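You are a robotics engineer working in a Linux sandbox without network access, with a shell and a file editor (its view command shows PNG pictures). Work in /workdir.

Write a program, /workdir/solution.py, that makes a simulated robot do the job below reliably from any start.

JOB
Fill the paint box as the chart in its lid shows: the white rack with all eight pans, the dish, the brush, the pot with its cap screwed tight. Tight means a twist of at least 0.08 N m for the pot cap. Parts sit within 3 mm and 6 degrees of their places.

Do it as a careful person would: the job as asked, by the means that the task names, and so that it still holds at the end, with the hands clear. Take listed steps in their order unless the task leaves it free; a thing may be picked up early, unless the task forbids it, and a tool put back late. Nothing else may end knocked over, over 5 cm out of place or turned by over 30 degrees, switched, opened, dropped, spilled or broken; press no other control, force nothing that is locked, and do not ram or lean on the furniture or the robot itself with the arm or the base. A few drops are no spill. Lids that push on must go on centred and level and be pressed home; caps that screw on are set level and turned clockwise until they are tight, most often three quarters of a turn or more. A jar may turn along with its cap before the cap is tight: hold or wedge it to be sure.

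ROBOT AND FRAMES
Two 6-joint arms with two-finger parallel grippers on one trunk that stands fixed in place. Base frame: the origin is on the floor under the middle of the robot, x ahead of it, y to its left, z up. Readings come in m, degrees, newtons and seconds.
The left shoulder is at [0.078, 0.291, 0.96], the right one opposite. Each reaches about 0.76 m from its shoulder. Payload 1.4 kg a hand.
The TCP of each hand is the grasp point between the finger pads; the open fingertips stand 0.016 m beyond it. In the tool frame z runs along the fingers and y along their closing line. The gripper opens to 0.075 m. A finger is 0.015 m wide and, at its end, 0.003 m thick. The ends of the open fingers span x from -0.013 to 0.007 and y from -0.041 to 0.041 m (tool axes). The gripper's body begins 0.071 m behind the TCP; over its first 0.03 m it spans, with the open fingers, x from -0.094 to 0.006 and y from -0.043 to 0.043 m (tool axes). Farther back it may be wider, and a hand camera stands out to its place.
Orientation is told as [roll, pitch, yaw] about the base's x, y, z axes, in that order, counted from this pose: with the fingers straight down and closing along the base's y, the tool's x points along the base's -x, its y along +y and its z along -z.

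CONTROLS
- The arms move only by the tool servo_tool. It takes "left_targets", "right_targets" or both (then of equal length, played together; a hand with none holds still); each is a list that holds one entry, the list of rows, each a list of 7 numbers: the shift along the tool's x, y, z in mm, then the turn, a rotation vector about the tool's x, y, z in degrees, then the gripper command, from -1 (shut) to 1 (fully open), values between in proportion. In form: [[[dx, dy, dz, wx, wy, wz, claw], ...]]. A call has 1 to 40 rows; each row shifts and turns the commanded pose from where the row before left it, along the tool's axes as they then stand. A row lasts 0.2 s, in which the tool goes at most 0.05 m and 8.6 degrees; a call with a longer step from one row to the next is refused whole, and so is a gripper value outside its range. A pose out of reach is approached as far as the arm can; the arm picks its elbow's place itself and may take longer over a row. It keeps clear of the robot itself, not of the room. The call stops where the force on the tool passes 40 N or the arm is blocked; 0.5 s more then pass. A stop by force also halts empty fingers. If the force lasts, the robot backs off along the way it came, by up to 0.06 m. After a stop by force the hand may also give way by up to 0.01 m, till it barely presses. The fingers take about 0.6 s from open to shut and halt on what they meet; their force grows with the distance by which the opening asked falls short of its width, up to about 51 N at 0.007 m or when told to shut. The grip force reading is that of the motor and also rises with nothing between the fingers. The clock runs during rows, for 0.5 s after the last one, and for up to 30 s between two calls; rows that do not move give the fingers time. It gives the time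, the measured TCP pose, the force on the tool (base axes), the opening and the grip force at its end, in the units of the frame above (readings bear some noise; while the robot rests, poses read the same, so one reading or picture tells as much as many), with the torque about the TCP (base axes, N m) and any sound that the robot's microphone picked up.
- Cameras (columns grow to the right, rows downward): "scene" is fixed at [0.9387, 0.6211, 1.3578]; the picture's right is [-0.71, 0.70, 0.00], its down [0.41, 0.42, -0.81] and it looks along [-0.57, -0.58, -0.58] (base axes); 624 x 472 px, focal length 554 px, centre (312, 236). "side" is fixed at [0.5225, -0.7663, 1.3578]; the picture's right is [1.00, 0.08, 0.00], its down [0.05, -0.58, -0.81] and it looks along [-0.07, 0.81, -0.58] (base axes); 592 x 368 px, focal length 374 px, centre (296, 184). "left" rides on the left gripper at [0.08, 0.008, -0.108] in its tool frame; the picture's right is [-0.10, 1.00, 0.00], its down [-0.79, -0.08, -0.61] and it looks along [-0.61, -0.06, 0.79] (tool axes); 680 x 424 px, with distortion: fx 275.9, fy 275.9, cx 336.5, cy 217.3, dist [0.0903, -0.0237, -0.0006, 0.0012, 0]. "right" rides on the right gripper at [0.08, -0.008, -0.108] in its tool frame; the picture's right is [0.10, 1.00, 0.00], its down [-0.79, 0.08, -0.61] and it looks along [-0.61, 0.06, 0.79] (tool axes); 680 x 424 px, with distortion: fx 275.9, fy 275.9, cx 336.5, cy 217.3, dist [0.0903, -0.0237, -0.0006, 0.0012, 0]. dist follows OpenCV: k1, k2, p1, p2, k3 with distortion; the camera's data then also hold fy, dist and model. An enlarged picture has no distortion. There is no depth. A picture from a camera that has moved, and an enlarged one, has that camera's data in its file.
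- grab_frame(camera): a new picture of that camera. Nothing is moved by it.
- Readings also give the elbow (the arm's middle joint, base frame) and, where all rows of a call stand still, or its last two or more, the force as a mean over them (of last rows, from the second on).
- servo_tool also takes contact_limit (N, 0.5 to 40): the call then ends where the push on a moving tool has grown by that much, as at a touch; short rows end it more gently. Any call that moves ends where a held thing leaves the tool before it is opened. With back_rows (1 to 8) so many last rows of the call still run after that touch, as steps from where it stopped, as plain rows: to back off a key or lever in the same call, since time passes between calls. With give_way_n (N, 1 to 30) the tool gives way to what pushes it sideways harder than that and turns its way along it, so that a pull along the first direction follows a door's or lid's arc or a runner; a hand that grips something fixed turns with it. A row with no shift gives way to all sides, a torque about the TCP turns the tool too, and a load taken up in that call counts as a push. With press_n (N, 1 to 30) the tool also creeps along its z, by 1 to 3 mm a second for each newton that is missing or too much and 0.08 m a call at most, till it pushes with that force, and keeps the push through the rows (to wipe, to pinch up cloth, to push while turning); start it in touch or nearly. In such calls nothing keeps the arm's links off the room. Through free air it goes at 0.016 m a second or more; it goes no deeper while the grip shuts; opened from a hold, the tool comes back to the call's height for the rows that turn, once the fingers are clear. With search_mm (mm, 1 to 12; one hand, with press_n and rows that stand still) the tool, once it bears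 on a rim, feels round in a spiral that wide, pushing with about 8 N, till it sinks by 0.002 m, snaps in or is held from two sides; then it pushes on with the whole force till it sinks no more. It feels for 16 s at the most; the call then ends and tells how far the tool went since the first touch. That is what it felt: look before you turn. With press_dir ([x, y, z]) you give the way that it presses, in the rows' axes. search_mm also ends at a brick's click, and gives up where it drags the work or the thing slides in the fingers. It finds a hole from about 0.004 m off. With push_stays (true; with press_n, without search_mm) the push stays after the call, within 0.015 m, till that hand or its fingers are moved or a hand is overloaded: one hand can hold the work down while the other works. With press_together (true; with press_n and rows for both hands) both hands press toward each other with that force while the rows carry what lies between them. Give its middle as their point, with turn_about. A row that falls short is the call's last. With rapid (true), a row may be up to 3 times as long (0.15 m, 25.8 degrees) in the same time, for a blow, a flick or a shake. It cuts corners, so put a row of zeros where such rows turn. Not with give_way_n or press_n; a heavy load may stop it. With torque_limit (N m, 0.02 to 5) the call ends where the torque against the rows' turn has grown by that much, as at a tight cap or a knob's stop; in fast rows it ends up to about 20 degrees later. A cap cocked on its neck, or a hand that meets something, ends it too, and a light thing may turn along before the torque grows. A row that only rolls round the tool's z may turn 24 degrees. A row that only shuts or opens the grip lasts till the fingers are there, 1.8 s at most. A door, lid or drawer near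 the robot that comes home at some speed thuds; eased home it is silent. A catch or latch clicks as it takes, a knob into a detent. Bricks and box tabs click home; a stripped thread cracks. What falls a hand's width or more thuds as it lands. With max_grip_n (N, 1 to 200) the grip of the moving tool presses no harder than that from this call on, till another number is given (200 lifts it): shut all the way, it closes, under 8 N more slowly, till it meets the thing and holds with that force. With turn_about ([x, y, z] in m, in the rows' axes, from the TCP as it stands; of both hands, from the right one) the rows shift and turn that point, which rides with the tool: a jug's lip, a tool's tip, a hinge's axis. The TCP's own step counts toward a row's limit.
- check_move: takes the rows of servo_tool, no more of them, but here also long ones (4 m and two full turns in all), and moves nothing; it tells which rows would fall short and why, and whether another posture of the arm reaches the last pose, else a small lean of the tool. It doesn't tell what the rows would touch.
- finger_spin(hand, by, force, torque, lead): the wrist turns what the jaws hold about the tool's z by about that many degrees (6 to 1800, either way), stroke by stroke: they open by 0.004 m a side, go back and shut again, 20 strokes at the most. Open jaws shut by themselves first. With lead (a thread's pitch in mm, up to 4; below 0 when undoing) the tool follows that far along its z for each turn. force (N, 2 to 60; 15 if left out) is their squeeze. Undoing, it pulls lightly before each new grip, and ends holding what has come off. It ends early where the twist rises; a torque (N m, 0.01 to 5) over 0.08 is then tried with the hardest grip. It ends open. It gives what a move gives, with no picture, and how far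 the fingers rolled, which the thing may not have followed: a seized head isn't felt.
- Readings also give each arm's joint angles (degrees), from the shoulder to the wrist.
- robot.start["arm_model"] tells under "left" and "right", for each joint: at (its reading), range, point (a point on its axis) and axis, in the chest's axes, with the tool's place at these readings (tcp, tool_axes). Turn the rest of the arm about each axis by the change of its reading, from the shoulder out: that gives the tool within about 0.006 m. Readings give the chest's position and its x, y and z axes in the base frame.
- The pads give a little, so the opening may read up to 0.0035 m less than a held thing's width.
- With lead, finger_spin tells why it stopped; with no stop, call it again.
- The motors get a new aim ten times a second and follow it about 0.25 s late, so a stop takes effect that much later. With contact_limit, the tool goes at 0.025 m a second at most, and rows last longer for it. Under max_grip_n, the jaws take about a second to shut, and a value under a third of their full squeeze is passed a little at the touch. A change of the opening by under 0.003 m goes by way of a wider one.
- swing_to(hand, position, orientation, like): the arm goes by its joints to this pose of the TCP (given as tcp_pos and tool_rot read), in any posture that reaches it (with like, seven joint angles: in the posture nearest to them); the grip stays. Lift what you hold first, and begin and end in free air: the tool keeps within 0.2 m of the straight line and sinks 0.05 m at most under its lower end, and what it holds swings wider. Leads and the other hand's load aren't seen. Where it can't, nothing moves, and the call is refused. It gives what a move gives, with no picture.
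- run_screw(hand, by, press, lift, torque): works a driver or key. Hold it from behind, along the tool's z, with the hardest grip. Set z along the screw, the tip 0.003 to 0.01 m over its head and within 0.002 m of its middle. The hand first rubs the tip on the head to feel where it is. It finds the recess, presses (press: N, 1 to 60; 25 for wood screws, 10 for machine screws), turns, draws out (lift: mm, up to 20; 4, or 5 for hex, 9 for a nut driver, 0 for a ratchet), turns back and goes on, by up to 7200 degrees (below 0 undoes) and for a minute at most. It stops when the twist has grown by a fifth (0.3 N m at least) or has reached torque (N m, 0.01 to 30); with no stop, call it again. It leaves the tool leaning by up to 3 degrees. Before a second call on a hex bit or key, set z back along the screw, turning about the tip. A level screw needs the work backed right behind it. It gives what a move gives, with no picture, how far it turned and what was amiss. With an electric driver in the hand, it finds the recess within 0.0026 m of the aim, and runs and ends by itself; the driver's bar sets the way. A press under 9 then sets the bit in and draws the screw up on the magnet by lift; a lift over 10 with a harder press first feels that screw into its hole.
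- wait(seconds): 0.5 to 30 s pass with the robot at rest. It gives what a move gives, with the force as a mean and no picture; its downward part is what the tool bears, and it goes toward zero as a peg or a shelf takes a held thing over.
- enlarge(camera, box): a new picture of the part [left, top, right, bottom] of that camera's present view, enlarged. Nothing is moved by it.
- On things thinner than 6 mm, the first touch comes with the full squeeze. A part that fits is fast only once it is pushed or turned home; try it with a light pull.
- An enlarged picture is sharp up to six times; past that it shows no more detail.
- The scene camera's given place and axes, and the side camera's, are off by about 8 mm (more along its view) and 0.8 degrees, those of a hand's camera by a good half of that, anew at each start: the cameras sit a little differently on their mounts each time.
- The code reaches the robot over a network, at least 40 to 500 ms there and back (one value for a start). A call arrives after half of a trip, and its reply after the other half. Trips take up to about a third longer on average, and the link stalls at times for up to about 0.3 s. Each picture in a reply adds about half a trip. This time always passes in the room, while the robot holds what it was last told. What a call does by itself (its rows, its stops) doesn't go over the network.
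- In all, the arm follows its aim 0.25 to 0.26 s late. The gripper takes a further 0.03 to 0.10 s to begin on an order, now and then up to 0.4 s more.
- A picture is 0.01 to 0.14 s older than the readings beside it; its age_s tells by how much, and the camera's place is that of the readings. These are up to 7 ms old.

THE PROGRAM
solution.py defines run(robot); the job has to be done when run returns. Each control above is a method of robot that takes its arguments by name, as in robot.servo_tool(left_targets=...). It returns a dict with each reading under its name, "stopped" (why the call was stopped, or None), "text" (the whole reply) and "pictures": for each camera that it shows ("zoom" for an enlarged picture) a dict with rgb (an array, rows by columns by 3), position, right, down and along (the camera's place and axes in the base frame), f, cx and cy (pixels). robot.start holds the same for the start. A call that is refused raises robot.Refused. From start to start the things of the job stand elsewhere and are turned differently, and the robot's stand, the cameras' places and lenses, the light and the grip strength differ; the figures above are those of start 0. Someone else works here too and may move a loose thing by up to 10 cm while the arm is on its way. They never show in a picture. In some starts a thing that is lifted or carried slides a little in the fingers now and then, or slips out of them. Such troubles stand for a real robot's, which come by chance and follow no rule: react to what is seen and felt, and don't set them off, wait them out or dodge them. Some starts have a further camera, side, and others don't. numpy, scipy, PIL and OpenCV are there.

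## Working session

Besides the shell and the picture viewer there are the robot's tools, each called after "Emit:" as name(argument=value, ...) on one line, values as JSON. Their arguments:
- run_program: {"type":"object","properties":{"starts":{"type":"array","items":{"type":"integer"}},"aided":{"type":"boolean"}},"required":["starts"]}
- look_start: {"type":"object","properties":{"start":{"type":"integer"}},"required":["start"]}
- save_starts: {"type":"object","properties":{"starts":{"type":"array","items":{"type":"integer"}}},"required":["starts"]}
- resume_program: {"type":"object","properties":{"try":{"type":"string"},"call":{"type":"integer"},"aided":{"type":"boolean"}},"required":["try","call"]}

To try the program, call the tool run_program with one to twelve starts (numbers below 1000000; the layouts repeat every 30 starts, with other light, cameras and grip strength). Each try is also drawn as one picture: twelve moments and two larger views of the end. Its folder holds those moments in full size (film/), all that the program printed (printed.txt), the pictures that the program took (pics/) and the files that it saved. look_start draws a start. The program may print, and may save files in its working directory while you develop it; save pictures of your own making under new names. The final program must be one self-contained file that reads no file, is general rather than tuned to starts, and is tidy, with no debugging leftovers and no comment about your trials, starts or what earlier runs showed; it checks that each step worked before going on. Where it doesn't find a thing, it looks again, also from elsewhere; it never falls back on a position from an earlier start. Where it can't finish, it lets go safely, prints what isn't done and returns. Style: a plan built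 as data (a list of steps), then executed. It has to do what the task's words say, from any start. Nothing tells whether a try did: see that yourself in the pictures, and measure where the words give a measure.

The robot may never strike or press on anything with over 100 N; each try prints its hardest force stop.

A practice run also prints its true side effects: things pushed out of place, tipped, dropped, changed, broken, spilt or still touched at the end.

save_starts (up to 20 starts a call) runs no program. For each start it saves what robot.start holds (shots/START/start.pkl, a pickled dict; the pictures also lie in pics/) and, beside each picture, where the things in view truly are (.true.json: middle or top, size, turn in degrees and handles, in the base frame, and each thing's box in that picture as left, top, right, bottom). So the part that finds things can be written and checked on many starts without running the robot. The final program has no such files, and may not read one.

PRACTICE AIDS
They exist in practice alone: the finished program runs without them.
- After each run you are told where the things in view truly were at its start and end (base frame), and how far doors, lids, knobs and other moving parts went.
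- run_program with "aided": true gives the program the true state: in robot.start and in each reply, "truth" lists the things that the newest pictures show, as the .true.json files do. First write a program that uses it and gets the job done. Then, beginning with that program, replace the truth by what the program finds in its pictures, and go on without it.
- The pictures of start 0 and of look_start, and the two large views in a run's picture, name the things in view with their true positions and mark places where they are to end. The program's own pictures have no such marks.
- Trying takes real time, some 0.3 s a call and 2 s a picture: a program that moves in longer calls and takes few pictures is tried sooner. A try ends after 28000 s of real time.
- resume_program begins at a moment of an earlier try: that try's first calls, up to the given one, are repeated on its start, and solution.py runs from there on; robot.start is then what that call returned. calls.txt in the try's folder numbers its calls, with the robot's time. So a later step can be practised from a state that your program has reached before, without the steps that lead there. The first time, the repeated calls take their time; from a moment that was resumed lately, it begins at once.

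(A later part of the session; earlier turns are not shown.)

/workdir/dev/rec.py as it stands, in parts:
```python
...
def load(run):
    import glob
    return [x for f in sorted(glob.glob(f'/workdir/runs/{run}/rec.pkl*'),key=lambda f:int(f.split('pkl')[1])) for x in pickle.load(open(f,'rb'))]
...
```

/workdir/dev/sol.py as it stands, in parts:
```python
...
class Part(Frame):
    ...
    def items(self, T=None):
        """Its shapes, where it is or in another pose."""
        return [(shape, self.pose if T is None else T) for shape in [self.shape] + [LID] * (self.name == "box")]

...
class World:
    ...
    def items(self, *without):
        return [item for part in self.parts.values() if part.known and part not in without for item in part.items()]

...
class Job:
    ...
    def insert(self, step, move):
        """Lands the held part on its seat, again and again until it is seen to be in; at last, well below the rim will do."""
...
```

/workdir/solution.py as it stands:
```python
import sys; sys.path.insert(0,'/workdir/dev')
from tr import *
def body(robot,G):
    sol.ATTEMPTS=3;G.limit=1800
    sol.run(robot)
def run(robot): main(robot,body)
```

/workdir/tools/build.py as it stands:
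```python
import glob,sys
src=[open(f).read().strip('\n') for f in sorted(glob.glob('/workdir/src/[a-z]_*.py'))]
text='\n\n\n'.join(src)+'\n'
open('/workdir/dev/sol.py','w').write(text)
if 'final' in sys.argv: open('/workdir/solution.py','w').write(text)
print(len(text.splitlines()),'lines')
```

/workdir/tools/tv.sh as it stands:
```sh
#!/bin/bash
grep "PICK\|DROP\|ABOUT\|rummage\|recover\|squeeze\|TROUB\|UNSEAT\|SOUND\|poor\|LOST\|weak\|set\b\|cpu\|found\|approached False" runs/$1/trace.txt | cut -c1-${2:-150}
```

```bash
cd /workdir && for s in 211 241 307 33 309 310 312 313 316 317 319 300; do echo "== $s"; bash tools/tv.sh 035_start$s 130 | grep -v "PICK\|found" | head -14; done
```

```text
== 211
[23 54] TROUBLE no way to bring the pink to its place
[23 54] TROUBLE no way to bring the pink to its place
[264 507]  set down at [480.  -0.] 0
[273 525]  set [479.44   1.04] err [-0.6 -2.  -0.2] z 0.774 tilt 0
[357 693]  set down at [548.57 -52.14] 10
[364 708]  set [551.02 -53.83] err [-3.  -0.8 -0.3] z 0.773 tilt 0
[377 752]  set raked True [ 722.39 -256.67] [0.725, -0.255, 0.774] err [-2.6 -1.7  0.2] z 0.774 tilt 0
[600 1125]  set down at [581.39 -73.46] 2
[609 1146]  set [585.76 -79.94] err [-1.2 -2.9 -0.3] z 0.773 tilt 0
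[613 1166] cpu 137
== 241
[281 556]  set down at [480.  -0.] 0
[290 573]  set [477.41   0.13] err [-0.6 -1.9 -0.1] z 0.774 tilt 0
[380 754]  set down at [565.09 -35.43] 0
[387 770]  set [568.54 -35.23] err [-0.5  0.8 -0.3] z 0.773 tilt 0
[398 809]  set raked True [ 722.23 -251.99] [0.722, -0.251, 0.774] err [ 0.2 -1.   0.4] z 0.774 tilt 0
[621 1191]  set down at [586.43 -67.42] -1
[628 1206]  set [583.18 -63.9 ] err [ 1.2 -1.9 -0.2] z 0.773 tilt 0
[632 1226] cpu 145
== 307
[18 40] TROUBLE no way to bring the pink to its place
[18 40] TROUBLE no way to bring the pink to its place
[186 394]  set down at [465. 120.] -90
[195 410]  set [464.25 120.27] err [ 5.3 -0.7  0.3] z 0.768 tilt 0
[280 581]  set down at [510. 120.] 15
[289 599]  set [508.77 119.72] err [ 4.8 -0.3  0. ] z 0.774 tilt 0
[583 1144]  recover cap the left arm was stopped: stopped in row 2 (left hand): the held thing left the tool; the commanded pose i
[587 1148] TROUBLE the left arm was stopped: stopped in row 2 (left hand): the held thing left the tool; the commanded pose is now
[630 1253] cpu 134
== 33
[37 89]  set down at [570. 210.] 15
[46 103]  set [572.54 209.98] err [-0.5  6.   1. ] z 0.774 tilt 0
[346 691]  recover pot the right arm was stopped: stopped in row 23 (right hand): the held thing left the tool; the commanded pose
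[350 696] TROUBLE the right arm was stopped: stopped in row 23 (right hand): the held thing left the tool; the commanded pose is n
[562 1079] cpu 121
== 309
[29 78]    weak box q0.42 c1.00 s0.85 err [-7.8 -0.   0.5] z 0.773 tilt 0
[227 506]  set down at [375.  -0.] 0
[236 524]  set [375.69   0.57] err [-9.3 -2.4  0.1] z 0.774 tilt 0
[332 756]  set down at [436.6  -90.19] 22
[341 780]  set [440.44 -86.7 ] err [-9.6 -1.7  0. ] z 0.773 tilt 0
[529 1122]  set down at [ 479.38 -142.86] 7
[537 1141]  set [ 477.31 -140.83] err [-7.7 -2.8  0.2] z 0.773 tilt 0
[546 1159]  set down at [ 490.27 -158.8 ] 4
[554 1176]  set [ 487.35 -156.52] err [-8.6 -3.5 -0. ] z 0.773 tilt 0
[558 1196] cpu 132
== 310
[21 51] TROUBLE no way to bring the pink to its place
[21 51] TROUBLE no way to bring the pink to its place
[252 480]  set down at [465.  90.] 0
[261 497]  set [465.26  91.34] err [-5.7 -3.7 -0.2] z 0.774 tilt 0
[577 1052] cpu 127
== 312
[22 46]    weak dish q0.45 c1.00 s1.00 err [-1.3 -1.1 -0.6] z 0.768 tilt 0
[26 57]    weak dish q0.45 c1.00 s1.00 err [-2.3 -1.2 -0.6] z 0.768 tilt 0
[55 108]    weak dish q0.45 c1.00 s1.00 err [-2.3 -1.2 -0.6] z 0.768 tilt 0
[82 155]    weak dish q0.45 c1.00 s1.00 err [-2.3 -1.3 -0.6] z 0.768 tilt 0
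[109 202]    weak dish q0.45 c1.00 s1.00 err [-2.1 -1.3 -0.6] z 0.768 tilt 0
[135 248]    weak dish q0.45 c1.00 s1.00 err [-1.9 -1.4 -0.6] z 0.768 tilt 0
[159 295]    weak dish q0.45 c1.00 s1.00 err [-1.7 -1.4 -0.6] z 0.768 tilt 0
[196 360]    weak dish q0.45 c1.00 s1.00 err [-1.7 -1.5 -0.6] z 0.768 tilt 0
[204 374]  set down at [480. 180.] 30
[213 392]    weak dish q0.45 c1.00 s1.00 err [-1.5 -1.5 -0.6] z 0.768 tilt 0
[213 392]  set [480.12 181.35] err [ 1.1 -1.6  0.5] z 0.768 tilt 0
[215 400]    weak dish q0.45 c1.00 s1.00 err [-1.5 -2.4 -0.7] z 0.768 tilt 0
[244 449]    weak dish q0.45 c1.00 s1.00 err [-2.  -2.2 -0.7] z 0.768 tilt 0
[264 483]    weak dish q0.45 c1.00 s1.00 err [-1.9 -2.  -0.6] z 0.768 tilt 0
== 313
[200 393]    poor black 0.26 1.00
[223 437]  recover black the black or the rack is not where it should be
[224 440]  set down at [420. 240.] 45
[233 459]  set [419.78 240.48] err [-4.2  0.5  1.3] z 0.768 tilt 0
[235 463] TROUBLE the black or the rack is not where it should be
[235 463]  ABOUT black err [-4.2  0.5  1.3] z 0.768 tilt 0
[344 694]  set down at [375.  -0.] -30
[353 710]  set [374.33  -1.55] err [-4.7  2.4 -0.2] z 0.774 tilt 0
[551 1071] cpu 135
== 316
[328 627]  set down at [474.1   84.42] 9
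[337 646]  set [474.23  87.23] err [ 3.2  0.2 -0.5] z 0.773 tilt 0
[347 684]  set down at [375.  30.] 30
[356 701]  set [376.51  31.52] err [ 2.5 -0.5 -0. ] z 0.766 tilt 0
[530 974]  set down at [498.55  33.05] 0
[537 988]  set [495.63  35.96] err [ 3.6 -1.   0.3] z 0.773 tilt 0
[544 1025] cpu 146
== 317
[212 415]  recover rack the left arm was stopped: stopped in row 8 (left hand): the held thing left the tool; the commanded pose i
[215 418] TROUBLE the left arm was stopped: stopped in row 8 (left hand): the held thing left the tool; the commanded pose is now 
[215 418]  ABOUT rack err [-19.1 -75.6   3.9] z 0.774 tilt 0
[497 958] cpu 120
== 319
[45 118]  set down at [345.  30.] -30
[54 138]  set [344.39  29.7 ] err [-2.6  7.7  0.7] z 0.768 tilt 0
[249 587]    weak box q0.30 c0.84 s0.39 err [-1.2  9.   0.2] z 0.773 tilt 0
[255 602]  set down at [345.  -0.] 0
[264 622]  set [344.18   0.95] err [-1.8  7.9  0.3] z 0.774 tilt 0
[554 1274] cpu 138
== 300
[311 609]  set down at [515.6  -12.78] 14
[318 625]  set [521.03 -11.5 ] err [6.  2.5 0.3] z 0.773 tilt 0
[528 986]  set down at [548.58 -22.68] 6
[536 1004]  set [543.76 -22.26] err [7.8 0.7 0.1] z 0.773 tilt 0
[543 1042] cpu 120
```

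```bash
cd /workdir && cat > tools/e1.py <<'E'
import sys;sys.path.insert(0,'/workdir/dev')
import rec,numpy as np
for run in sys.argv[1:]:
    log=rec.load(run);T={};T0={}
    for n,k,r in log:
        for t in r.get('truth',[]):
            T[t['name']]=t;T0.setdefault(t['name'],t)
    if run==sys.argv[1]:
        for t in T.values(): print({k:v for k,v in t.items() if k!='box'})
E
python tools/e1.py 035_start309
```

```text
{'name': 'paint box', 'centre': [0.496, -0.153, 0.773], 'size': [0.25, 0.136, 0.026], 'yaw': -86.0, 'tilt': 0, 'foot_top_z': [0.76, 0.786]}
{'name': 'pan rack', 'centre': [0.535, -0.151, 0.782], 'size': [0.222, 0.036, 0.028], 'yaw': -86.0, 'tilt': 0, 'foot_top_z': [0.768, 0.796]}
{'name': 'yellow paint pan', 'centre': [0.528, -0.053, 0.78], 'size': [0.019, 0.03, 0.016], 'yaw': 94.0, 'tilt': 0, 'foot_top_z': [0.772, 0.787]}
{'name': 'orange paint pan', 'centre': [0.53, -0.079, 0.78], 'size': [0.019, 0.03, 0.016], 'yaw': 94.0, 'tilt': 0, 'foot_top_z': [0.772, 0.787]}
{'name': 'red paint pan', 'centre': [0.531, -0.104, 0.78], 'size': [0.019, 0.03, 0.016], 'yaw': 94.0, 'tilt': 0, 'foot_top_z': [0.772, 0.787]}
{'name': 'pink paint pan', 'centre': [0.533, -0.13, 0.78], 'size': [0.019, 0.03, 0.016], 'yaw': -86.0, 'tilt': 0, 'foot_top_z': [0.772, 0.787]}
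{'name': 'purple paint pan', 'centre': [0.536, -0.171, 0.78], 'size': [0.019, 0.03, 0.016], 'yaw': 94.0, 'tilt': 0, 'foot_top_z': [0.772, 0.787]}
{'name': 'blue paint pan', 'centre': [0.538, -0.196, 0.78], 'size': [0.019, 0.03, 0.016], 'yaw': 94.0, 'tilt': 0, 'foot_top_z': [0.772, 0.787]}
{'name': 'green paint pan', 'centre': [0.54, -0.222, 0.78], 'size': [0.019, 0.03, 0.016], 'yaw': 94.0, 'tilt': 0, 'foot_top_z': [0.772, 0.787]}
{'name': 'black paint pan', 'centre': [0.541, -0.247, 0.78], 'size': [0.019, 0.03, 0.016], 'yaw': -86.0, 'tilt': 0, 'foot_top_z': [0.772, 0.787]}
{'name': 'mixing dish', 'centre': [0.489, -0.183, 0.776], 'size': [0.12, 0.036, 0.016], 'yaw': 94.0, 'tilt': 0, 'foot_top_z': [0.768, 0.784]}
{'name': 'water pot', 'centre': [0.469, -0.07, 0.782], 'size': [0.04, 0.04, 0.028], 'yaw': -86.0, 'tilt': 0, 'foot_top_z': [0.768, 0.796]}
{'name': 'paint brush', 'centre': [0.449, -0.186, 0.782], 'size': [0.156, 0.012, 0.012], 'yaw': -87.0, 'tilt': 15, 'foot_top_z': [0.774, 0.789]}
{'name': 'pot cap', 'centre': [0.469, -0.07, 0.794], 'size': [0.037, 0.037, 0.012], 'yaw': 147.0, 'tilt': 0, 'foot_top_z': [0.788, 0.801]}
{'name': 'paint box lid', 'centre': [0.608, -0.146, 0.836], 'handles': [[0.629, -0.145, 0.901]], 'moves': 'turns', 'axis': [-0.06, 1.0, 0.0], 'pivot': [0.565, -0.149, 0.778], 'now': 110.0, 'shut_open': [0.0, 110.0]}
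{'name': 'folded glasses', 'centre': [0.628, 0.07, 0.781], 'size': [0.138, 0.05, 0.041], 'yaw': -86.0, 'tilt': 0, 'foot_top_z': [0.76, 0.801]}
{'name': 'glasses case', 'centre': [0.68, 0.25, 0.78], 'size': [0.159, 0.064, 0.04], 'yaw': -80.0, 'tilt': 1, 'foot_top_z': [0.759, 0.801]}
{'name': 'gold star', 'centre': [0.44, -0.54, 0.782], 'size': [0.032, 0.018, 0.045], 'yaw': -91.0, 'tilt': 0, 'foot_top_z': [0.76, 0.805]}
{'name': 'turntable', 'centre': [0.56, -0.545, 0.858], 'size': [0.11, 0.11, 0.197], 'yaw': -87.0, 'tilt': 0, 'foot_top_z': [0.76, 0.957]}
{'name': 'power bank', 'centre': [0.715, -0.03, 0.772], 'size': [0.15, 0.075, 0.024], 'yaw': -90.0, 'tilt': 0, 'foot_top_z': [0.76, 0.784]}
{'name': 'cross beam', 'centre': [0.41, -0.685, 0.765], 'size': [0.184, 0.024, 0.01], 'yaw': -86.0, 'tilt': 0, 'foot_top_z': [0.76, 0.77]}
{'name': 'charging cord', 'centre': [0.773, -0.166, 0.762], 'corners': [[0.85, -0.2, 0.764], [0.825, -0.064, 0.762], [0.715, -0.104, 0.771], [0.726, -0.274, 0.762]], 'top_z': 0.771}
```

```bash
cd /workdir && python tools/build.py && diff dev/sol.py dev/sol035.py && sed -n 1,620p dev/sol.py
```

```text
2425 lines
"""Fills the paint box as the chart in its lid shows.

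The parts are found by colour and measured by fitting their edges to the pictures. One Kalman
filter holds the places of the parts together with the errors of the arms and the cameras. The job
is a list of steps (see make_plan); each is carried out, looked at, and repeated if it did not hold.
Lengths are in metres, except in the tables of shapes and grips, which are in millimetres.
"""
import contextlib
import functools
import heapq
import itertools
from collections import Counter, namedtuple

import cv2
import numpy as np
from scipy.optimize import linear_sum_assignment
from scipy.spatial import ConvexHull
from scipy.spatial.transform import Rotation

MM = 1e-3
DEG = np.pi / 180
UNITS = np.repeat([MM, DEG], 3)
TABLE = 0.76
SIDE = {"left": 1, "right": -1}
UP = np.array([0.0, 0.0, 1.0])


class Trouble(Exception):
    """A step could not be carried out as planned."""


# ---------------------------------------------------------------- poses and the arms' kinematics

DOWN = np.diag([-1.0, 1.0, -1.0])
LIMITS = np.array([[-148, 173], [-88, 118], [2, 175], [-88, 88], [2, 178], [-118, 118]]) * DEG
UPPER_ARM, FOREARM, FOREARM_BEND = 0.264, np.hypot(0.245, 0.06), np.arctan2(0.245, 0.06)
WRIST_TO_TCP = np.array([0.1663, 0.0, -0.044])
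HAND_MIDDLE, HAND_WEIGHT = np.array([-0.04, 0, -0.125]), 12.0
WRIST_GIVE, PLAY = np.array([0, 0, 0, 0.65, 0.6, 0]) * DEG, 0.13 * DEG


def turn(vector):
    return cv2.Rodrigues(np.asarray(vector, float))[0]


def turn_vector(R):
    return Rotation.from_matrix(R).as_rotvec()


def Rx(a):
    return np.array([[1, 0, 0], [0, np.cos(a), -np.sin(a)], [0, np.sin(a), np.cos(a)]])


def Ry(a):
    return np.array([[np.cos(a), 0, np.sin(a)], [0, 1, 0], [-np.sin(a), 0, np.cos(a)]])


def Rz(a):
    return np.array([[np.cos(a), -np.sin(a), 0], [np.sin(a), np.cos(a), 0], [0, 0, 1]])


def pose(R=np.eye(3), p=(0, 0, 0)):
    T = np.eye(4)
    T[:3, :3], T[:3, 3] = R, p
    return T


def shift(x=0.0, y=0.0, z=0.0):
    return pose(p=(x, y, z))


def on_table(x, y, yaw):
    return pose(Rz(yaw), (x, y, TABLE))


def yaw_of(T):
    return np.arctan2(T[1, 0], T[0, 0])


def levelled(R):
    """Axes turned by as little as makes one of them upright."""
    upward = max(np.vstack([R.T, -R.T]), key=lambda axis: axis[2])
    return Rotation.align_vectors([UP], [upward])[0].as_matrix() @ R


def inverse(T):
    return pose(T[:3, :3].T, -T[:3, :3].T @ T[:3, 3])


def apply(T, points):
    return points @ T[:3, :3].T + T[:3, 3]


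def nudge(T, twist):
    """T shifted, and turned about its own origin, along the outer axes."""
    return pose(turn(twist[3:]) @ T[:3, :3], T[:3, 3] + twist[:3])


def offset(T, origin):
    """The twist that nudges origin to T."""
    return np.r_[T[:3, 3] - origin[:3, 3], turn_vector(T[:3, :3] @ origin[:3, :3].T)]


def lever(arm):
    """Carries a twist over to a point that lies `arm` from its pivot."""
    A = np.eye(6)
    A[:3, 3:] = np.cross(arm, np.eye(3))
    return A


def spread(xy, z, tilt, yaw):
    """The covariance of a twist from its deviations in mm and degrees."""
    return np.diag([xy * MM, xy * MM, z * MM, tilt * DEG, tilt * DEG, yaw * DEG]) ** 2


def deviations(twist, doubt):
    return np.sqrt(twist @ np.linalg.solve(doubt, twist))


def tool_axes(heading, lean):
    """Fingers down, leaning towards the heading, and closing across it."""
    return Rz(heading) @ Ry(-lean) @ DOWN


def shoulder(hand):
    return np.array([0.06, 0.3 * SIDE[hand], 0.96])


def links(hand, q):
    """The frames of the six joints and of the TCP."""
    s = SIDE[hand]
    steps = (pose(Rz(-s * q[0]), shoulder(hand)), pose(Ry(q[1]), (0.02, 0, 0)),
             pose(Ry(q[2] - np.pi / 2), (0, 0, UPPER_ARM)), pose(Ry(q[3]), (0.245, 0, 0.06)),
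             pose(Rz(s * (q[4] - np.pi / 2)), (0.074, 0, 0)), pose(Rx(-s * q[5])),
             pose(Ry(np.pi / 2), WRIST_TO_TCP))
    return np.array(list(itertools.accumulate(steps, np.matmul)))


def forward(hand, q):
    return links(hand, q)[-1]


def jacobian(hand, q, point):
    """The twist at a point of the hand for a turn of each joint."""
    F, s = links(hand, q), SIDE[hand]
    axes = np.array([-s * F[0, :3, 2], F[1, :3, 1], F[2, :3, 1], F[3, :3, 1], s * F[4, :3, 2], -s * F[5, :3, 0]])
    return np.vstack([np.cross(axes, point - F[:6, :3, 3]).T, axes.T])


def burden(hand, q):
    """The torque of the hand's weight on each joint."""
    return jacobian(hand, q, apply(forward(hand, q), HAND_MIDDLE))[2] * -HAND_WEIGHT


def joints(hand, T):
    """The joint angles for a pose of the TCP, or None if it is too far."""
    s = SIDE[hand]
    R = T[:3, :3] @ Ry(-np.pi / 2)
    wrist = T[:3, 3] - R @ WRIST_TO_TCP - shoulder(hand)
    heading = np.arctan2(wrist[1], wrist[0])
    R = Rz(-heading) @ R
    yaw, pitch = np.arcsin(np.clip(R[1, 0], -1, 1)), np.arctan2(-R[2, 0], R[0, 0])
    R = Rz(-yaw) @ Ry(-pitch) @ R
    out, up = np.hypot(*wrist[:2]) - 0.02 - 0.074 * np.cos(pitch), wrist[2] + 0.074 * np.sin(pitch)
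    cosine = (out ** 2 + up ** 2 - UPPER_ARM ** 2 - FOREARM ** 2) / (2 * UPPER_ARM * FOREARM)
    if abs(cosine) > 1:
        return None
    bend = np.arccos(cosine)
    lift = np.arctan2(out, up) - np.arctan2(FOREARM * np.sin(bend), UPPER_ARM + FOREARM * cosine)
    elbow = bend - FOREARM_BEND + np.pi / 2
    return np.array([-s * heading, lift, elbow, pitch - lift - elbow + np.pi / 2,
                     np.pi / 2 + s * yaw, -s * np.arctan2(R[2, 1], R[1, 1])])


def room(q):
    """What a posture keeps from the joints' stops, in degrees, and from the stretched arm, in 2 mm."""
    if q is None:
        return -1.0
    slack = (UPPER_ARM + FOREARM) * (1 - np.cos((q[2] + FOREARM_BEND - np.pi / 2) / 2))
    return min((q - LIMITS[:, 0]).min() / DEG, (LIMITS[:, 1] - q).min() / DEG, slack / (2 * MM) - 1)


# ---------------------------------------------------------------- shapes of the parts and the hand

COLOURS = {
    "table": (170, 94, 30), "white": (236, 217, 177), "hollow": (195, 173, 137), "wood": (95, 62, 42),
    "lining": (188, 159, 114), "brass": (190, 130, 25), "teal": (48, 98, 80), "handle": (182, 62, 43),
    "steel": (180, 158, 125), "hair": (100, 58, 35), "beech": (205, 150, 90), "hand": (45, 38, 30),
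    "yellow": (238, 194, 48), "orange": (241, 120, 47), "red": (203, 60, 44), "pink": (242, 151, 150),
    "purple": (120, 69, 120), "blue": (71, 100, 160), "green": (71, 134, 62), "black": (68, 57, 44)}
PAINTS = ("yellow", "orange", "red", "pink", "purple", "blue", "green", "black")


class Shape:
    """A union of convex solids, each given by its corners and material, with points along its edges."""

    def __init__(self, solids, step):
        planes, first, colours, points, tangents, skin = [], [], [], [], [], []
        for corners, material in solids:
            corners = np.asarray(corners, float) * MM
            hull = ConvexHull(corners)
            _, faces, face_of = np.unique(hull.equations.round(5) + 0.0, axis=0, return_index=True, return_inverse=True)
            face_of = face_of.ravel()
            first.append(len(planes))
            planes += list(hull.equations[faces])
            colours += [COLOURS[material]] * len(faces)
            for i, k in np.argwhere(face_of[:, None] < face_of[hull.neighbors]):
                a, b = corners[np.delete(hull.simplices[i], k)]
                length = np.linalg.norm(b - a)
                if length > 0.4 * step * MM:
                    n = max(1, round(length / (step * MM)))
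                    points.append(a + np.outer((np.arange(n) + 0.5) / n, b - a))
                    tangents.append(np.tile((b - a) / length, (n, 1)))
            skin += list(corners[hull.simplices])
        self.planes, self.first = np.array(planes, np.float32), np.array(first)
        self.solid_of = np.searchsorted(self.first, np.arange(len(planes)), side="right") - 1
        self.colours, self.triangles = np.array(colours, float), np.array(skin)
        self.low, self.high = self.triangles.min((0, 1)), self.triangles.max((0, 1))
        self.middle, self.radius = (self.low + self.high) / 2, np.linalg.norm(self.high - self.low) / 2
        points, tangents = np.vstack(points), np.vstack(tangents)
        across = np.cross(tangents, [0.31, 0.53, 0.79])
        across /= np.linalg.norm(across, axis=1)[:, None]
        around = [np.cos(a) * across + np.sin(a) * np.cross(tangents, across) for a in np.arange(8) * np.pi / 4]
        exposed = np.any([self.distance(points + 0.1 * MM * way) > 0 for way in around], axis=0)
        self.points, self.tangents = points[exposed], tangents[exposed]
        self.faces = np.random.default_rng(0).uniform(self.low, self.high, (300, 3))

    def distance(self, points):
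        heights = points.astype(np.float32) @ self.planes[:, :3].T + self.planes[:, 3]
        return np.maximum.reduceat(heights, self.first, axis=1).min(1)

    def cast(self, eye, rays):
        """How far each ray goes before it hits, and the face that it hits."""
        slope = rays.astype(np.float32) @ self.planes[:, :3].T
        with np.errstate(divide="ignore", invalid="ignore"):
            t = -(self.planes[:, :3] @ eye + self.planes[:, 3]).astype(np.float32) / slope
        entry = np.where(slope < 0, t, np.float32(0))
        near = np.maximum.reduceat(entry, self.first, axis=1)
        far = np.minimum.reduceat(np.where(slope < 0, np.float32(9), t), self.first, axis=1)
        near[(near > far) | (near <= 0)] = 9
        return near.min(1), np.where(self.solid_of == near.argmin(1)[:, None], entry, -1).argmax(1)

    def skin(self, gap):
        """Points all over the surface, about `gap` apart."""
        weights = np.array([(i, j, 12 - i - j) for i in range(13) for j in range(13 - i)]) / 12
        points = (weights @ self.triangles).reshape(-1, 3)
        points = np.vstack([self.triangles.reshape(-1, 3), points[self.distance(points) > -0.1 * MM]])
        return points[np.unique(np.floor(points / gap), axis=0, return_index=True)[1]]


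def block(xs, ys, zs, material):
    return [(list(itertools.product(xs, ys, zs)), material)]


def slab(hx, hy, z0, z1, material):
    return block((-hx, hx), (-hy, hy), (z0, z1), material)


def walls(x, y, hx, hy, z0, z1, thick, material, bevel=0.0, drop=0.0):
    """Four walls round an opening of half-sizes hx and hy, bevelled on the inside."""
    section = [(0, z0), (0, z1 - drop), (bevel, z1), (thick, z1), (thick, z0)]
    ring = [(1, 1), (-1, 1), (-1, -1), (1, -1)]
    return [([(x + sx * (hx + out), y + sy * (hy + out), z) for sx, sy in (ring[k - 1], ring[k])
              for out, z in section], material) for k in range(4)]


def lathe(profile, material, sides=16):
    angles = np.arange(sides) * 2 * np.pi / sides
    return [([(r * np.cos(a), r * np.sin(a), z) for r, z in profile for a in angles], material)]


def tube(inner, outer, z0, z1, material, sides=20):
    angles = np.arange(sides + 1) * 2 * np.pi / sides
    return [([(r * np.cos(a), r * np.sin(a), z) for a in angles[k:k + 2] for r in (inner, outer)
              for z in (z0, z1)], material) for k in range(sides)]


def placed(T, solids):
    return [(apply(T, np.asarray(corners, float) * MM) / MM, material) for corners, material in solids]


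# The box's x points from its front to its hinge; long things lie along their own y; z is 0 underneath.
LINING, WELL_FLOOR = 8.2, 3.8 * MM
WELLS = [side * (20.5 + 25.5 * k) for side, k in [(1, 3), (1, 2), (1, 1), (1, 0), (-1, 0), (-1, 1), (-1, 2), (-1, 3)]]
POCKETS = {"rack": (39.5, 0, 18.3, 111.4, 13.2), "dish": (-8, -30, 18.3, 60.5, 12.2),
           "pot": (-21, 85, 20.3, 20.3, 16.2), "brush": (-48, -30, 9.6, 81.4, 10.8)}
HINGE = pose(Ry(110 * DEG), (0.0695, 0, 0.018))
SWATCHES = apply(HINGE, np.array([(-107, y, 25.5) for y in WELLS]) * MM)
CHART_PAPER = apply(HINGE, np.array([(-83, y, 25.5) for y in WELLS]) * MM)
BRUSH_AXIS = pose(Rx(-np.pi / 2), (0, 0, 0.006))


def box_shape():
    solids = walls(0, 0, 61, 118.3, 0.8, 17.7, 6.7, "wood") + slab(61, 118.3, 0.8, LINING, "lining")
    for x, y, hx, hy, rim in POCKETS.values():
        solids += walls(x, y, hx, hy, LINING, rim, 3.1, "wood", 0.3, 1)
    x = POCKETS["brush"][0]
    for y in (0, -60):
        for xs, zs in (((x - 9.4, x + 9.4), (LINING, 15.7)), ((x - 9.4, x - 6.9), (15.7, 26)), ((x + 6.9, x + 9.4), (15.7, 26))):
            solids += block(xs, (y - 3.9, y + 3.9), zs, "brass")
    return Shape(solids, 4)


def lid_shape():
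    return Shape(placed(HINGE, walls(-69.5, 0, 61, 118.3, 0, 30, 6.7, "wood")
                        + block((-137.5, -1.5), (-125, 125), (26, 30), "wood")), 6)


@functools.cache
def rack_shape(pans=()):
    """The rack, with the pans that are given by their paint and well."""
    solids = slab(18.1, 109.4, 0.8, 3.4, "hollow") + slab(11.6, 5.3, 3.4, 26.5, "white")
    for y in WELLS:
        solids += walls(0, y, 15.2, 9.5, 3.4, 9.4, 2.9, "white", 0.8, 3.7)
    for paint, y in pans:
        solids += placed(shift(0, y, WELL_FLOOR), pan_solids(paint))
    return Shape(solids, 2.5)


def dish_shape():
    solids = slab(16.3, 58.2, 0.8, 2.3, "hollow")
    for y in (-40.1, 0, 40.1):
        solids += walls(0, y, 16.3, 18.1, 0.8, 15.8, 1.8, "white")
    return Shape(solids, 2.5)


def brush_shape():
    return Shape(placed(BRUSH_AXIS, lathe([(4, 78), (5.6, 65), (5.6, -38)], "handle")
                        + lathe([(5.5, -38), (4, -58)], "steel")
                        + lathe([(4, -58), (4.3, -65), (0.3, -79)], "hair")), 2.5)


def pan_solids(paint):
    cake = [(sx * (14.1 - inset), sy * (8.7 - inset), z) for sx in (-1, 1) for sy in (-1, 1)
            for inset, z in ((0, 13.2), (0, 14.9), (0.7, 15.6))]
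    return slab(15, 9.5, 0.4, 13.2, "white") + [(cake, paint)]


def pot_shape():
    return Shape(slab(19.9, 19.9, 0.8, 20.1, "teal") + tube(11.6, 14.5, 20.1, 27.8, "teal"), 2)


def cap_shape():
    return Shape(lathe([(18.6, 0.8), (18.6, 10.7), (18.4, 11.5)], "white", 32), 2)


def stand_shape():
    """A red foot with an upright rod, which is no part of the job and must not be knocked over."""
    return Shape(lathe([(55, 0.8), (55, 6)], "handle", 32) + slab(7, 7, 6, 40, "beech") + slab(3.5, 3.5, 40, 197, "beech"), 4)


def finger_solids(side):
    """In the tool's frame with the hand shut: sections of z, back x, front x, inner y and outer y."""
    sections = [(16, -5.7, 6.5, 0, 2.85), (-10.4, -27.7, 6.3, 0.5, 7.6), (-20, -37.6, 6.6, 1.5, 11.2),
                (-41.9, -55.4, 6.4, 2.3, 20.5), (-55, -96, 6.5, 2, 26), (-70, -96, 6.5, 2, 26)]
    return [([(x, side * y, z) for z, *sizes in sections[k:k + 2] for x in sizes[:2] for y in sizes[2:]], "hand")
            for k in range(5)]


FINGERS = {side: Shape(finger_solids(side), 1.5) for side in (-1, 1)}
PALM = Shape(block((-94, 6.5), (-43, 43), (-87, -69), "hand") + block((-72, -16), (-28, 28), (-195, -87), "hand"), 8)
CAMERA = Shape(block((68, 104), (-24, 24), (-140, -103), "hand") + block((-16, 70), (-14, 14), (-135, -108), "hand"), 8)


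def hand_items(T, width):
    return [(FINGERS[side], T @ shift(y=side * width / 2)) for side in (-1, 1)] + [(PALM, T)]


def whole_hand(T, width):
    return hand_items(T, width) + [(CAMERA, T)]


# ---------------------------------------------------------------- finding and measuring shapes in a picture

SHEEN = np.array([18, 16, 14])
CELL = 0.002
TABLE_CELLS = np.stack(np.meshgrid(np.arange(0.22, 0.86, CELL), np.arange(-0.66, 0.62, CELL), [TABLE], indexing="ij"), -1)[:, :, 0]
# A fit: the pose, how well edges and colours agree with it, the share in view, and what it tells the filter.
Fit = namedtuple("Fit", "pose quality colours shown information pull floor")
NO_FIT = Fit(None, 0.0, 0.0, 0.0, None, None, None)


def mismatch(rgb, colour):
    """The squared distance of colours from a material's, which shade may darken and sheen may lighten."""
    colour = np.asarray(colour, np.float32)
    cov = 0.17 ** 2 * np.outer(colour, colour) + np.outer(SHEEN, SHEEN) + 55 * np.eye(3)
    return (((rgb - colour) @ np.linalg.cholesky(np.linalg.inv(cov)).astype(np.float32)) ** 2).sum(-1)


def likeness(rgb, colour):
    """The chance that colours are a material's, rather than the table's or something else's."""
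    own, table = (np.exp(-0.5 * mismatch(rgb, c)) for c in (colour, COLOURS["table"]))
    return own / (own + table + 0.003)


def wooden(rgb):
    red, green, blue = np.moveaxis(rgb + 1.0, -1, 0)
    return (np.abs((green - 0.6 * blue) / red - 0.42) < 0.13) & (blue / red < 0.48) & (red > 0.3 * COLOURS["table"][0])


def camera_pose(picture):
    U, _, V = np.linalg.svd(np.c_[picture["right"], picture["down"], picture["along"]])
    return pose(U @ V, picture["position"])


class View:
    """A picture without distortion, brought to the brightness of COLOURS by the table in it, unless that lies in deep shade."""

    def __init__(self, picture, name, camera, exposures):
        rgb, self.f, self.name, self.camera, self.T = picture["rgb"], float(picture["f"]), name, camera, camera.pose
        self.centre, self.size = np.array([picture["cx"], picture["cy"]]) - 0.5, np.array(rgb.shape[1::-1])
        if "dist" in picture:
            rgb = self.straighten(rgb, picture.get("fy", self.f), np.array(picture["dist"], float))
        red, green, blue = rgb[::4, ::4].reshape(-1, 3).T + 1.0
        table = (np.abs(green / red - 0.54) < 0.1) & (blue / red < 0.28)
        if not exposures or table.mean() > 0.15:
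            exposures.append(np.median(red[table]) / COLOURS["table"][0] if table.any() else 1.0)
        exposure = max(exposures[-1], 0.7 * np.percentile(exposures, 80))
        self.rgb, self.blurred = rgb.astype(np.float32) / np.float32(exposure), {}

    def straighten(self, rgb, fy, distortion):
        lens = np.array([[self.f, 0, self.centre[0]], [0, fy, self.centre[1]], [0, 0, 1]])
        border = np.array([[[0, 0]], [[0, self.centre[1]]], [[self.centre[0], 0]]], float)
        rays = cv2.undistortPoints(border, lens, distortion)
        self.f = (np.linalg.norm(border - self.centre, axis=2) / np.linalg.norm(rays, axis=2)).max()
        ideal = np.array([[self.f, 0, self.centre[0]], [0, self.f, self.centre[1]], [0, 0, 1]])
        maps = cv2.initUndistortRectifyMap(lens, distortion, None, ideal, rgb.shape[1::-1], cv2.CV_32FC1)
        return cv2.remap(rgb, *maps, cv2.INTER_CUBIC, borderMode=cv2.BORDER_REPLICATE)

    @property
    def eye(self):
        return self.T[:3, 3]

    def project(self, points):
        local = (points - self.eye) @ self.T[:3, :3]
        return self.f * local[..., :2] / np.maximum(local[..., 2:], 1e-3) + self.centre

    def rays(self, pixels):
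        rays = np.c_[(pixels - self.centre) / self.f, np.ones(len(pixels))] @ self.T[:3, :3].T
        return rays / np.linalg.norm(rays, axis=1)[:, None]

    def inside(self, pixels):
        return ((pixels > 3) & (pixels < self.size - 4)).all(-1)

    def sample(self, pixels, blur=0.7):
        """The colours at a two-dimensional array of pixels."""
        blur = round(blur, 1)
        if blur not in self.blurred:
            self.blurred[blur] = cv2.GaussianBlur(self.rgb, (0, 0), blur)
        pixels = np.clip(pixels, -9, 4000).astype(np.float32)
        return cv2.remap(self.blurred[blur], pixels[..., 0], pixels[..., 1], cv2.INTER_LINEAR, borderMode=cv2.BORDER_REPLICATE)

    def looks_down_on(self, point):
        return self.eye[2] - point[2] > 0.36 * np.linalg.norm(self.eye - point)

    def shaded(self, colours, pixels):
        """The colours expected at some pixels, each as dark or light as the picture has those of its kind."""
        shades = (self.sample(pixels[None])[0] * colours).sum(1) / (colours ** 2).sum(1)
        kinds = np.unique(colours.round(), axis=0, return_inverse=True)[1].ravel()
        for kind in range(kinds.max() + 1):
            shades[kinds == kind] = np.median(np.r_[shades[kinds == kind], 1, 1])
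        return colours * np.clip(shades, 0.4, 1.25)[:, None]

    def beside(self, items):
        """A mask of the pixels that the items leave free."""
        mask = np.ones(self.size[::-1], np.float32)
        for shape, T in items:
            points = apply(T, shape.points)
            points = points[(points - self.eye) @ self.T[:3, 2] > 0.01]
            if len(points):
                cv2.fillConvexPoly(mask, cv2.convexHull(self.project(points).round().astype(np.int32)), 0)
        return mask

    def from_above(self, image, height=0.0):
        """An image laid out on the table's cells."""
        pixels = np.clip(self.project(TABLE_CELLS + height * UP), -9, 4000).astype(np.float32)
        return cv2.remap(image, pixels[..., 0], pixels[..., 1], cv2.INTER_LINEAR)

    def trace(self, items, pixels):
        """What each pixel should show: depth, which item, the surface's normal and its colour."""
        rays, count = self.rays(pixels), len(pixels)
        depth, item = np.full(count, 8.0), np.full(count, -1)
        normal, colour = np.tile(UP, (count, 1)), np.tile(np.array(COLOURS["table"], float), (count, 1))
        for k, (shape, T) in enumerate(items):
            middle = apply(T, shape.middle) - self.eye
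            near = np.flatnonzero(middle @ middle - (rays @ middle) ** 2 < shape.radius ** 2)
            if len(near):
                far, face = shape.cast(apply(inverse(T), self.eye), rays[near] @ T[:3, :3])
                hit = far < depth[near]
                near, face = near[hit], face[hit]
                depth[near], item[near] = far[hit], k
                normal[near], colour[near] = shape.planes[face, :3] @ T[:3, :3].T, shape.colours[face]
        light = np.clip(normal[:, 2:], 0, 1)
        return depth, item, normal, colour * (light + (1 - light) * np.array([0.66, 0.57, 0.52]))


class Outline:
    """The edges of a shape that a view should show, with the step in colour expected across each."""

    def __init__(self, view, shape, T, others, most, gap):
        self.view, items = view, [(shape, T), *others]
        points = apply(T, shape.points)
        pixels, distance = view.project(points), np.linalg.norm(points - view.eye, axis=1)
        along = view.project(points + shape.tangents @ T[:3, :3].T * 1e-4) - pixels
        length = np.linalg.norm(along, axis=1)
        chosen = np.flatnonzero(view.inside(pixels) & (length * distance / view.f > 0.25e-4))
        chosen = np.random.default_rng(0).permutation(chosen)[:most]
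        pixels, distance = pixels[chosen], distance[chosen]
        across = along[chosen, ::-1] * [-1, 1] / length[chosen, None]

        def both_sides(gap):
            return [a.reshape(2, len(pixels), *a.shape[1:])
                    for a in view.trace(items, np.vstack([pixels - gap * across, pixels + gap * across]))]

        depth, item, normal, colour = both_sides(0.15)
        slack = 4e-4 + distance / view.f
        seen = ((np.abs(depth - distance) < slack) & (item == 0)).any(0) & (depth.min(0) > distance - slack)
        seen &= (np.abs(colour[0] - colour[1]).max(1) > 25) | ((normal[0] * normal[1]).sum(1) < 0.8)
        chosen, pixels, across = chosen[seen], pixels[seen], across[seen]
        colours = both_sides(gap)[3]
        axis, power = self.contrast(*colours)
        strong = (power > 0.6) & (colours.max((0, 2)) > 80)
        self.points, self.across, self.colours = shape.points[chosen[strong]], across[strong], colours[:, strong]
        self.axis, self.weight = axis[strong] / power[strong, None], np.clip(power[strong] / 6, 0.15, 1)

    @staticmethod
    def contrast(a, b):
        """The direction in colour that tells two sides apart best, and how well it does."""
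        noise = 0.05 * (a[:, :, None] * a[:, None] + b[:, :, None] * b[:, None]) + 150 * np.eye(3)
        axis = np.linalg.solve(noise, (b - a)[:, :, None])[:, :, 0]
        return axis, (axis * (b - a)).sum(1)

    def allow_for_shade(self, T):
        pixels = self.view.project(apply(T, self.points)) + np.array([-2.5, 2.5])[:, None, None] * self.across
        axis, power = self.contrast(*self.view.shaded(np.vstack(self.colours), np.vstack(pixels)).reshape(2, -1, 3))
        self.axis = axis / np.maximum(power, 0.8)[:, None]

    def scores(self, poses, blur, most=170):
        """How well the edges show for each of many poses."""
        points = self.points[:most] @ poses[:, :3, :3].transpose(0, 2, 1) + poses[:, None, :3, 3]
        pixels, across = self.view.project(points), self.across[:most] * (1 + 1.2 * blur)
        step = self.view.sample(pixels + across, blur) - self.view.sample(pixels - across, blur)
        step = np.clip(np.einsum("pnc,nc->pn", step, self.axis[:most]), -0.15, 0.5) * self.view.inside(pixels)
        return 2 * step @ self.weight[:most] / self.weight[:most].sum()

    def match(self, T, reach):
        """The nearest strong edge in the picture across each point, and its strength."""
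        pixels, span = self.view.project(apply(T, self.points)), np.arange(-reach - 3, reach + 4)
        profile = (self.view.sample(pixels[:, None] + span[:, None] * self.across[:, None]) * self.axis[:, None]).sum(2)
        slope, span = 0.7 * (profile[:, 3:-1] - profile[:, 1:-3]) + 0.3 * (profile[:, 4:] - profile[:, :-4]), span[3:-3]
        before, at, after = slope[:, :-2], slope[:, 1:-1], slope[:, 2:]
        peak = (at >= before) & (at > after)
        best = (peak * (np.clip(at, 0, 0.5) + 0.1 * at) * np.exp(-0.5 * (span / (0.7 * reach)) ** 2)).argmax(1)
        before, at, after, peak = (a[np.arange(len(best)), best] for a in (before, at, after, peak))
        found = span[best] + np.clip(0.5 * (before - after) / np.minimum(before - 2 * at + after, -1e-6), -0.5, 0.5)
        return pixels + found[:, None] * self.across, np.clip(at / 0.3 - 0.2, 0, 1) * peak * self.view.inside(pixels)

    def misfit(self, T, found):
        return ((found - self.view.project(apply(T, self.points))) * self.across).sum(1)

    def slopes(self, T, directions):
        """How far each point moves along its direction in the picture for a twist of the shape."""
        view, points = self.view, apply(T, self.points)
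        local = (points - view.eye) @ view.T[:3, :3]
        way = np.c_[directions, -(directions * local[:, :2]).sum(1) / local[:, 2]] * view.f / local[:, 2:] @ view.T[:3, :3].T
        return np.c_[way, np.cross(points - T[:3, 3], way)]


def search(view, shape, T, doubt, others):
    """The pose within the doubt at which the edges show best, from a coarse grid to a fine one."""
    prior, root, limit = T, np.linalg.cholesky(doubt), np.inf
    while True:
        outline = Outline(view, shape, T, others, 900, 2.5)
        if len(outline.points) < 12:
            return T
        J = np.vstack([outline.slopes(T, a) for a in (outline.across, outline.across[:, ::-1] * [-1, 1])]) @ root
        power, modes = np.linalg.eigh(J.T @ J / len(outline.points))
        size = np.sqrt(np.maximum(power, 1e-9))
        span, step = np.minimum(3 * size, limit), 2.0
        while np.prod(2 * np.round(span / step) + 1) > 3000:
            step *= 1.1
        grid = np.stack(np.meshgrid(*[np.arange(-n, n + 1) for n in np.round(span / step)]), -1).reshape(-1, 6)
        twists = (grid * step / size) @ (root @ modes).T
        poses = np.tile(T, (len(twists), 1, 1))
        poses[:, :3, :3] = Rotation.from_rotvec(twists[:, 3:]).as_matrix() @ T[:3, :3]
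        poses[:, :3, 3] += twists[:, :3]
        surprise = (np.linalg.solve(root, (twists + offset(T, prior)).T) ** 2).sum(0)
        T = poses[(outline.scores(poses, max(0.7, 0.4 * step)) - 0.005 * surprise).argmax()]
        if step < 3.5:
            return T
        limit = min(1.2 * step, 0.6 * limit)


def surface_check(view, shape, T, others):
    """The share of a shape that is in view, and the share of its upward faces that have their colour."""
    pixels = view.project(apply(T, shape.faces))
    alone = view.trace([(shape, T)], pixels)[1] == 0
    _, item, normal, colour = view.trace([(shape, T), *others], pixels)
    shown = (item == 0) & view.inside(pixels)
    share, upward = shown.sum() / max(alone.sum(), 1), shown & (normal[:, 2] > 0.6)
    if upward.sum() < 5:
        return share, 1.0
    seen, colour = view.sample(pixels[None, upward])[0], colour[upward].round()
    return share, sum(likeness(seen[(colour == c).all(1)], c).sum() for c in np.unique(colour, axis=0)) / len(seen)


def looks_plain(view, shape, T):
    """Whether the middle of a shape's upper or under side, whichever is up, shows no edges."""
    x, y = np.meshgrid(*[np.arange(-half, half, 2 * MM) for half in 0.3 * (shape.high - shape.low)[:2]])
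    top = np.full(x.shape, shape.high[2] if T[2, 2] > 0 else shape.low[2])
    grey = view.sample(view.project(apply(T, np.dstack([x, y, top])))).sum(2)
    return np.percentile(np.hypot(*np.gradient(grey)), 90) < 0.1 * grey.mean()


def fit_floor(view, points, origin):
    """The doubt that no number of edge points takes away, as the shapes are not exact."""
    middle = points.mean(0)
    ray, size = middle - view.eye, np.linalg.norm(points.std(0))
    across = 0.08 * MM + 0.25 * np.linalg.norm(ray) / view.f
    floor = np.diag(np.repeat([across, across / size], 3) ** 2)
```

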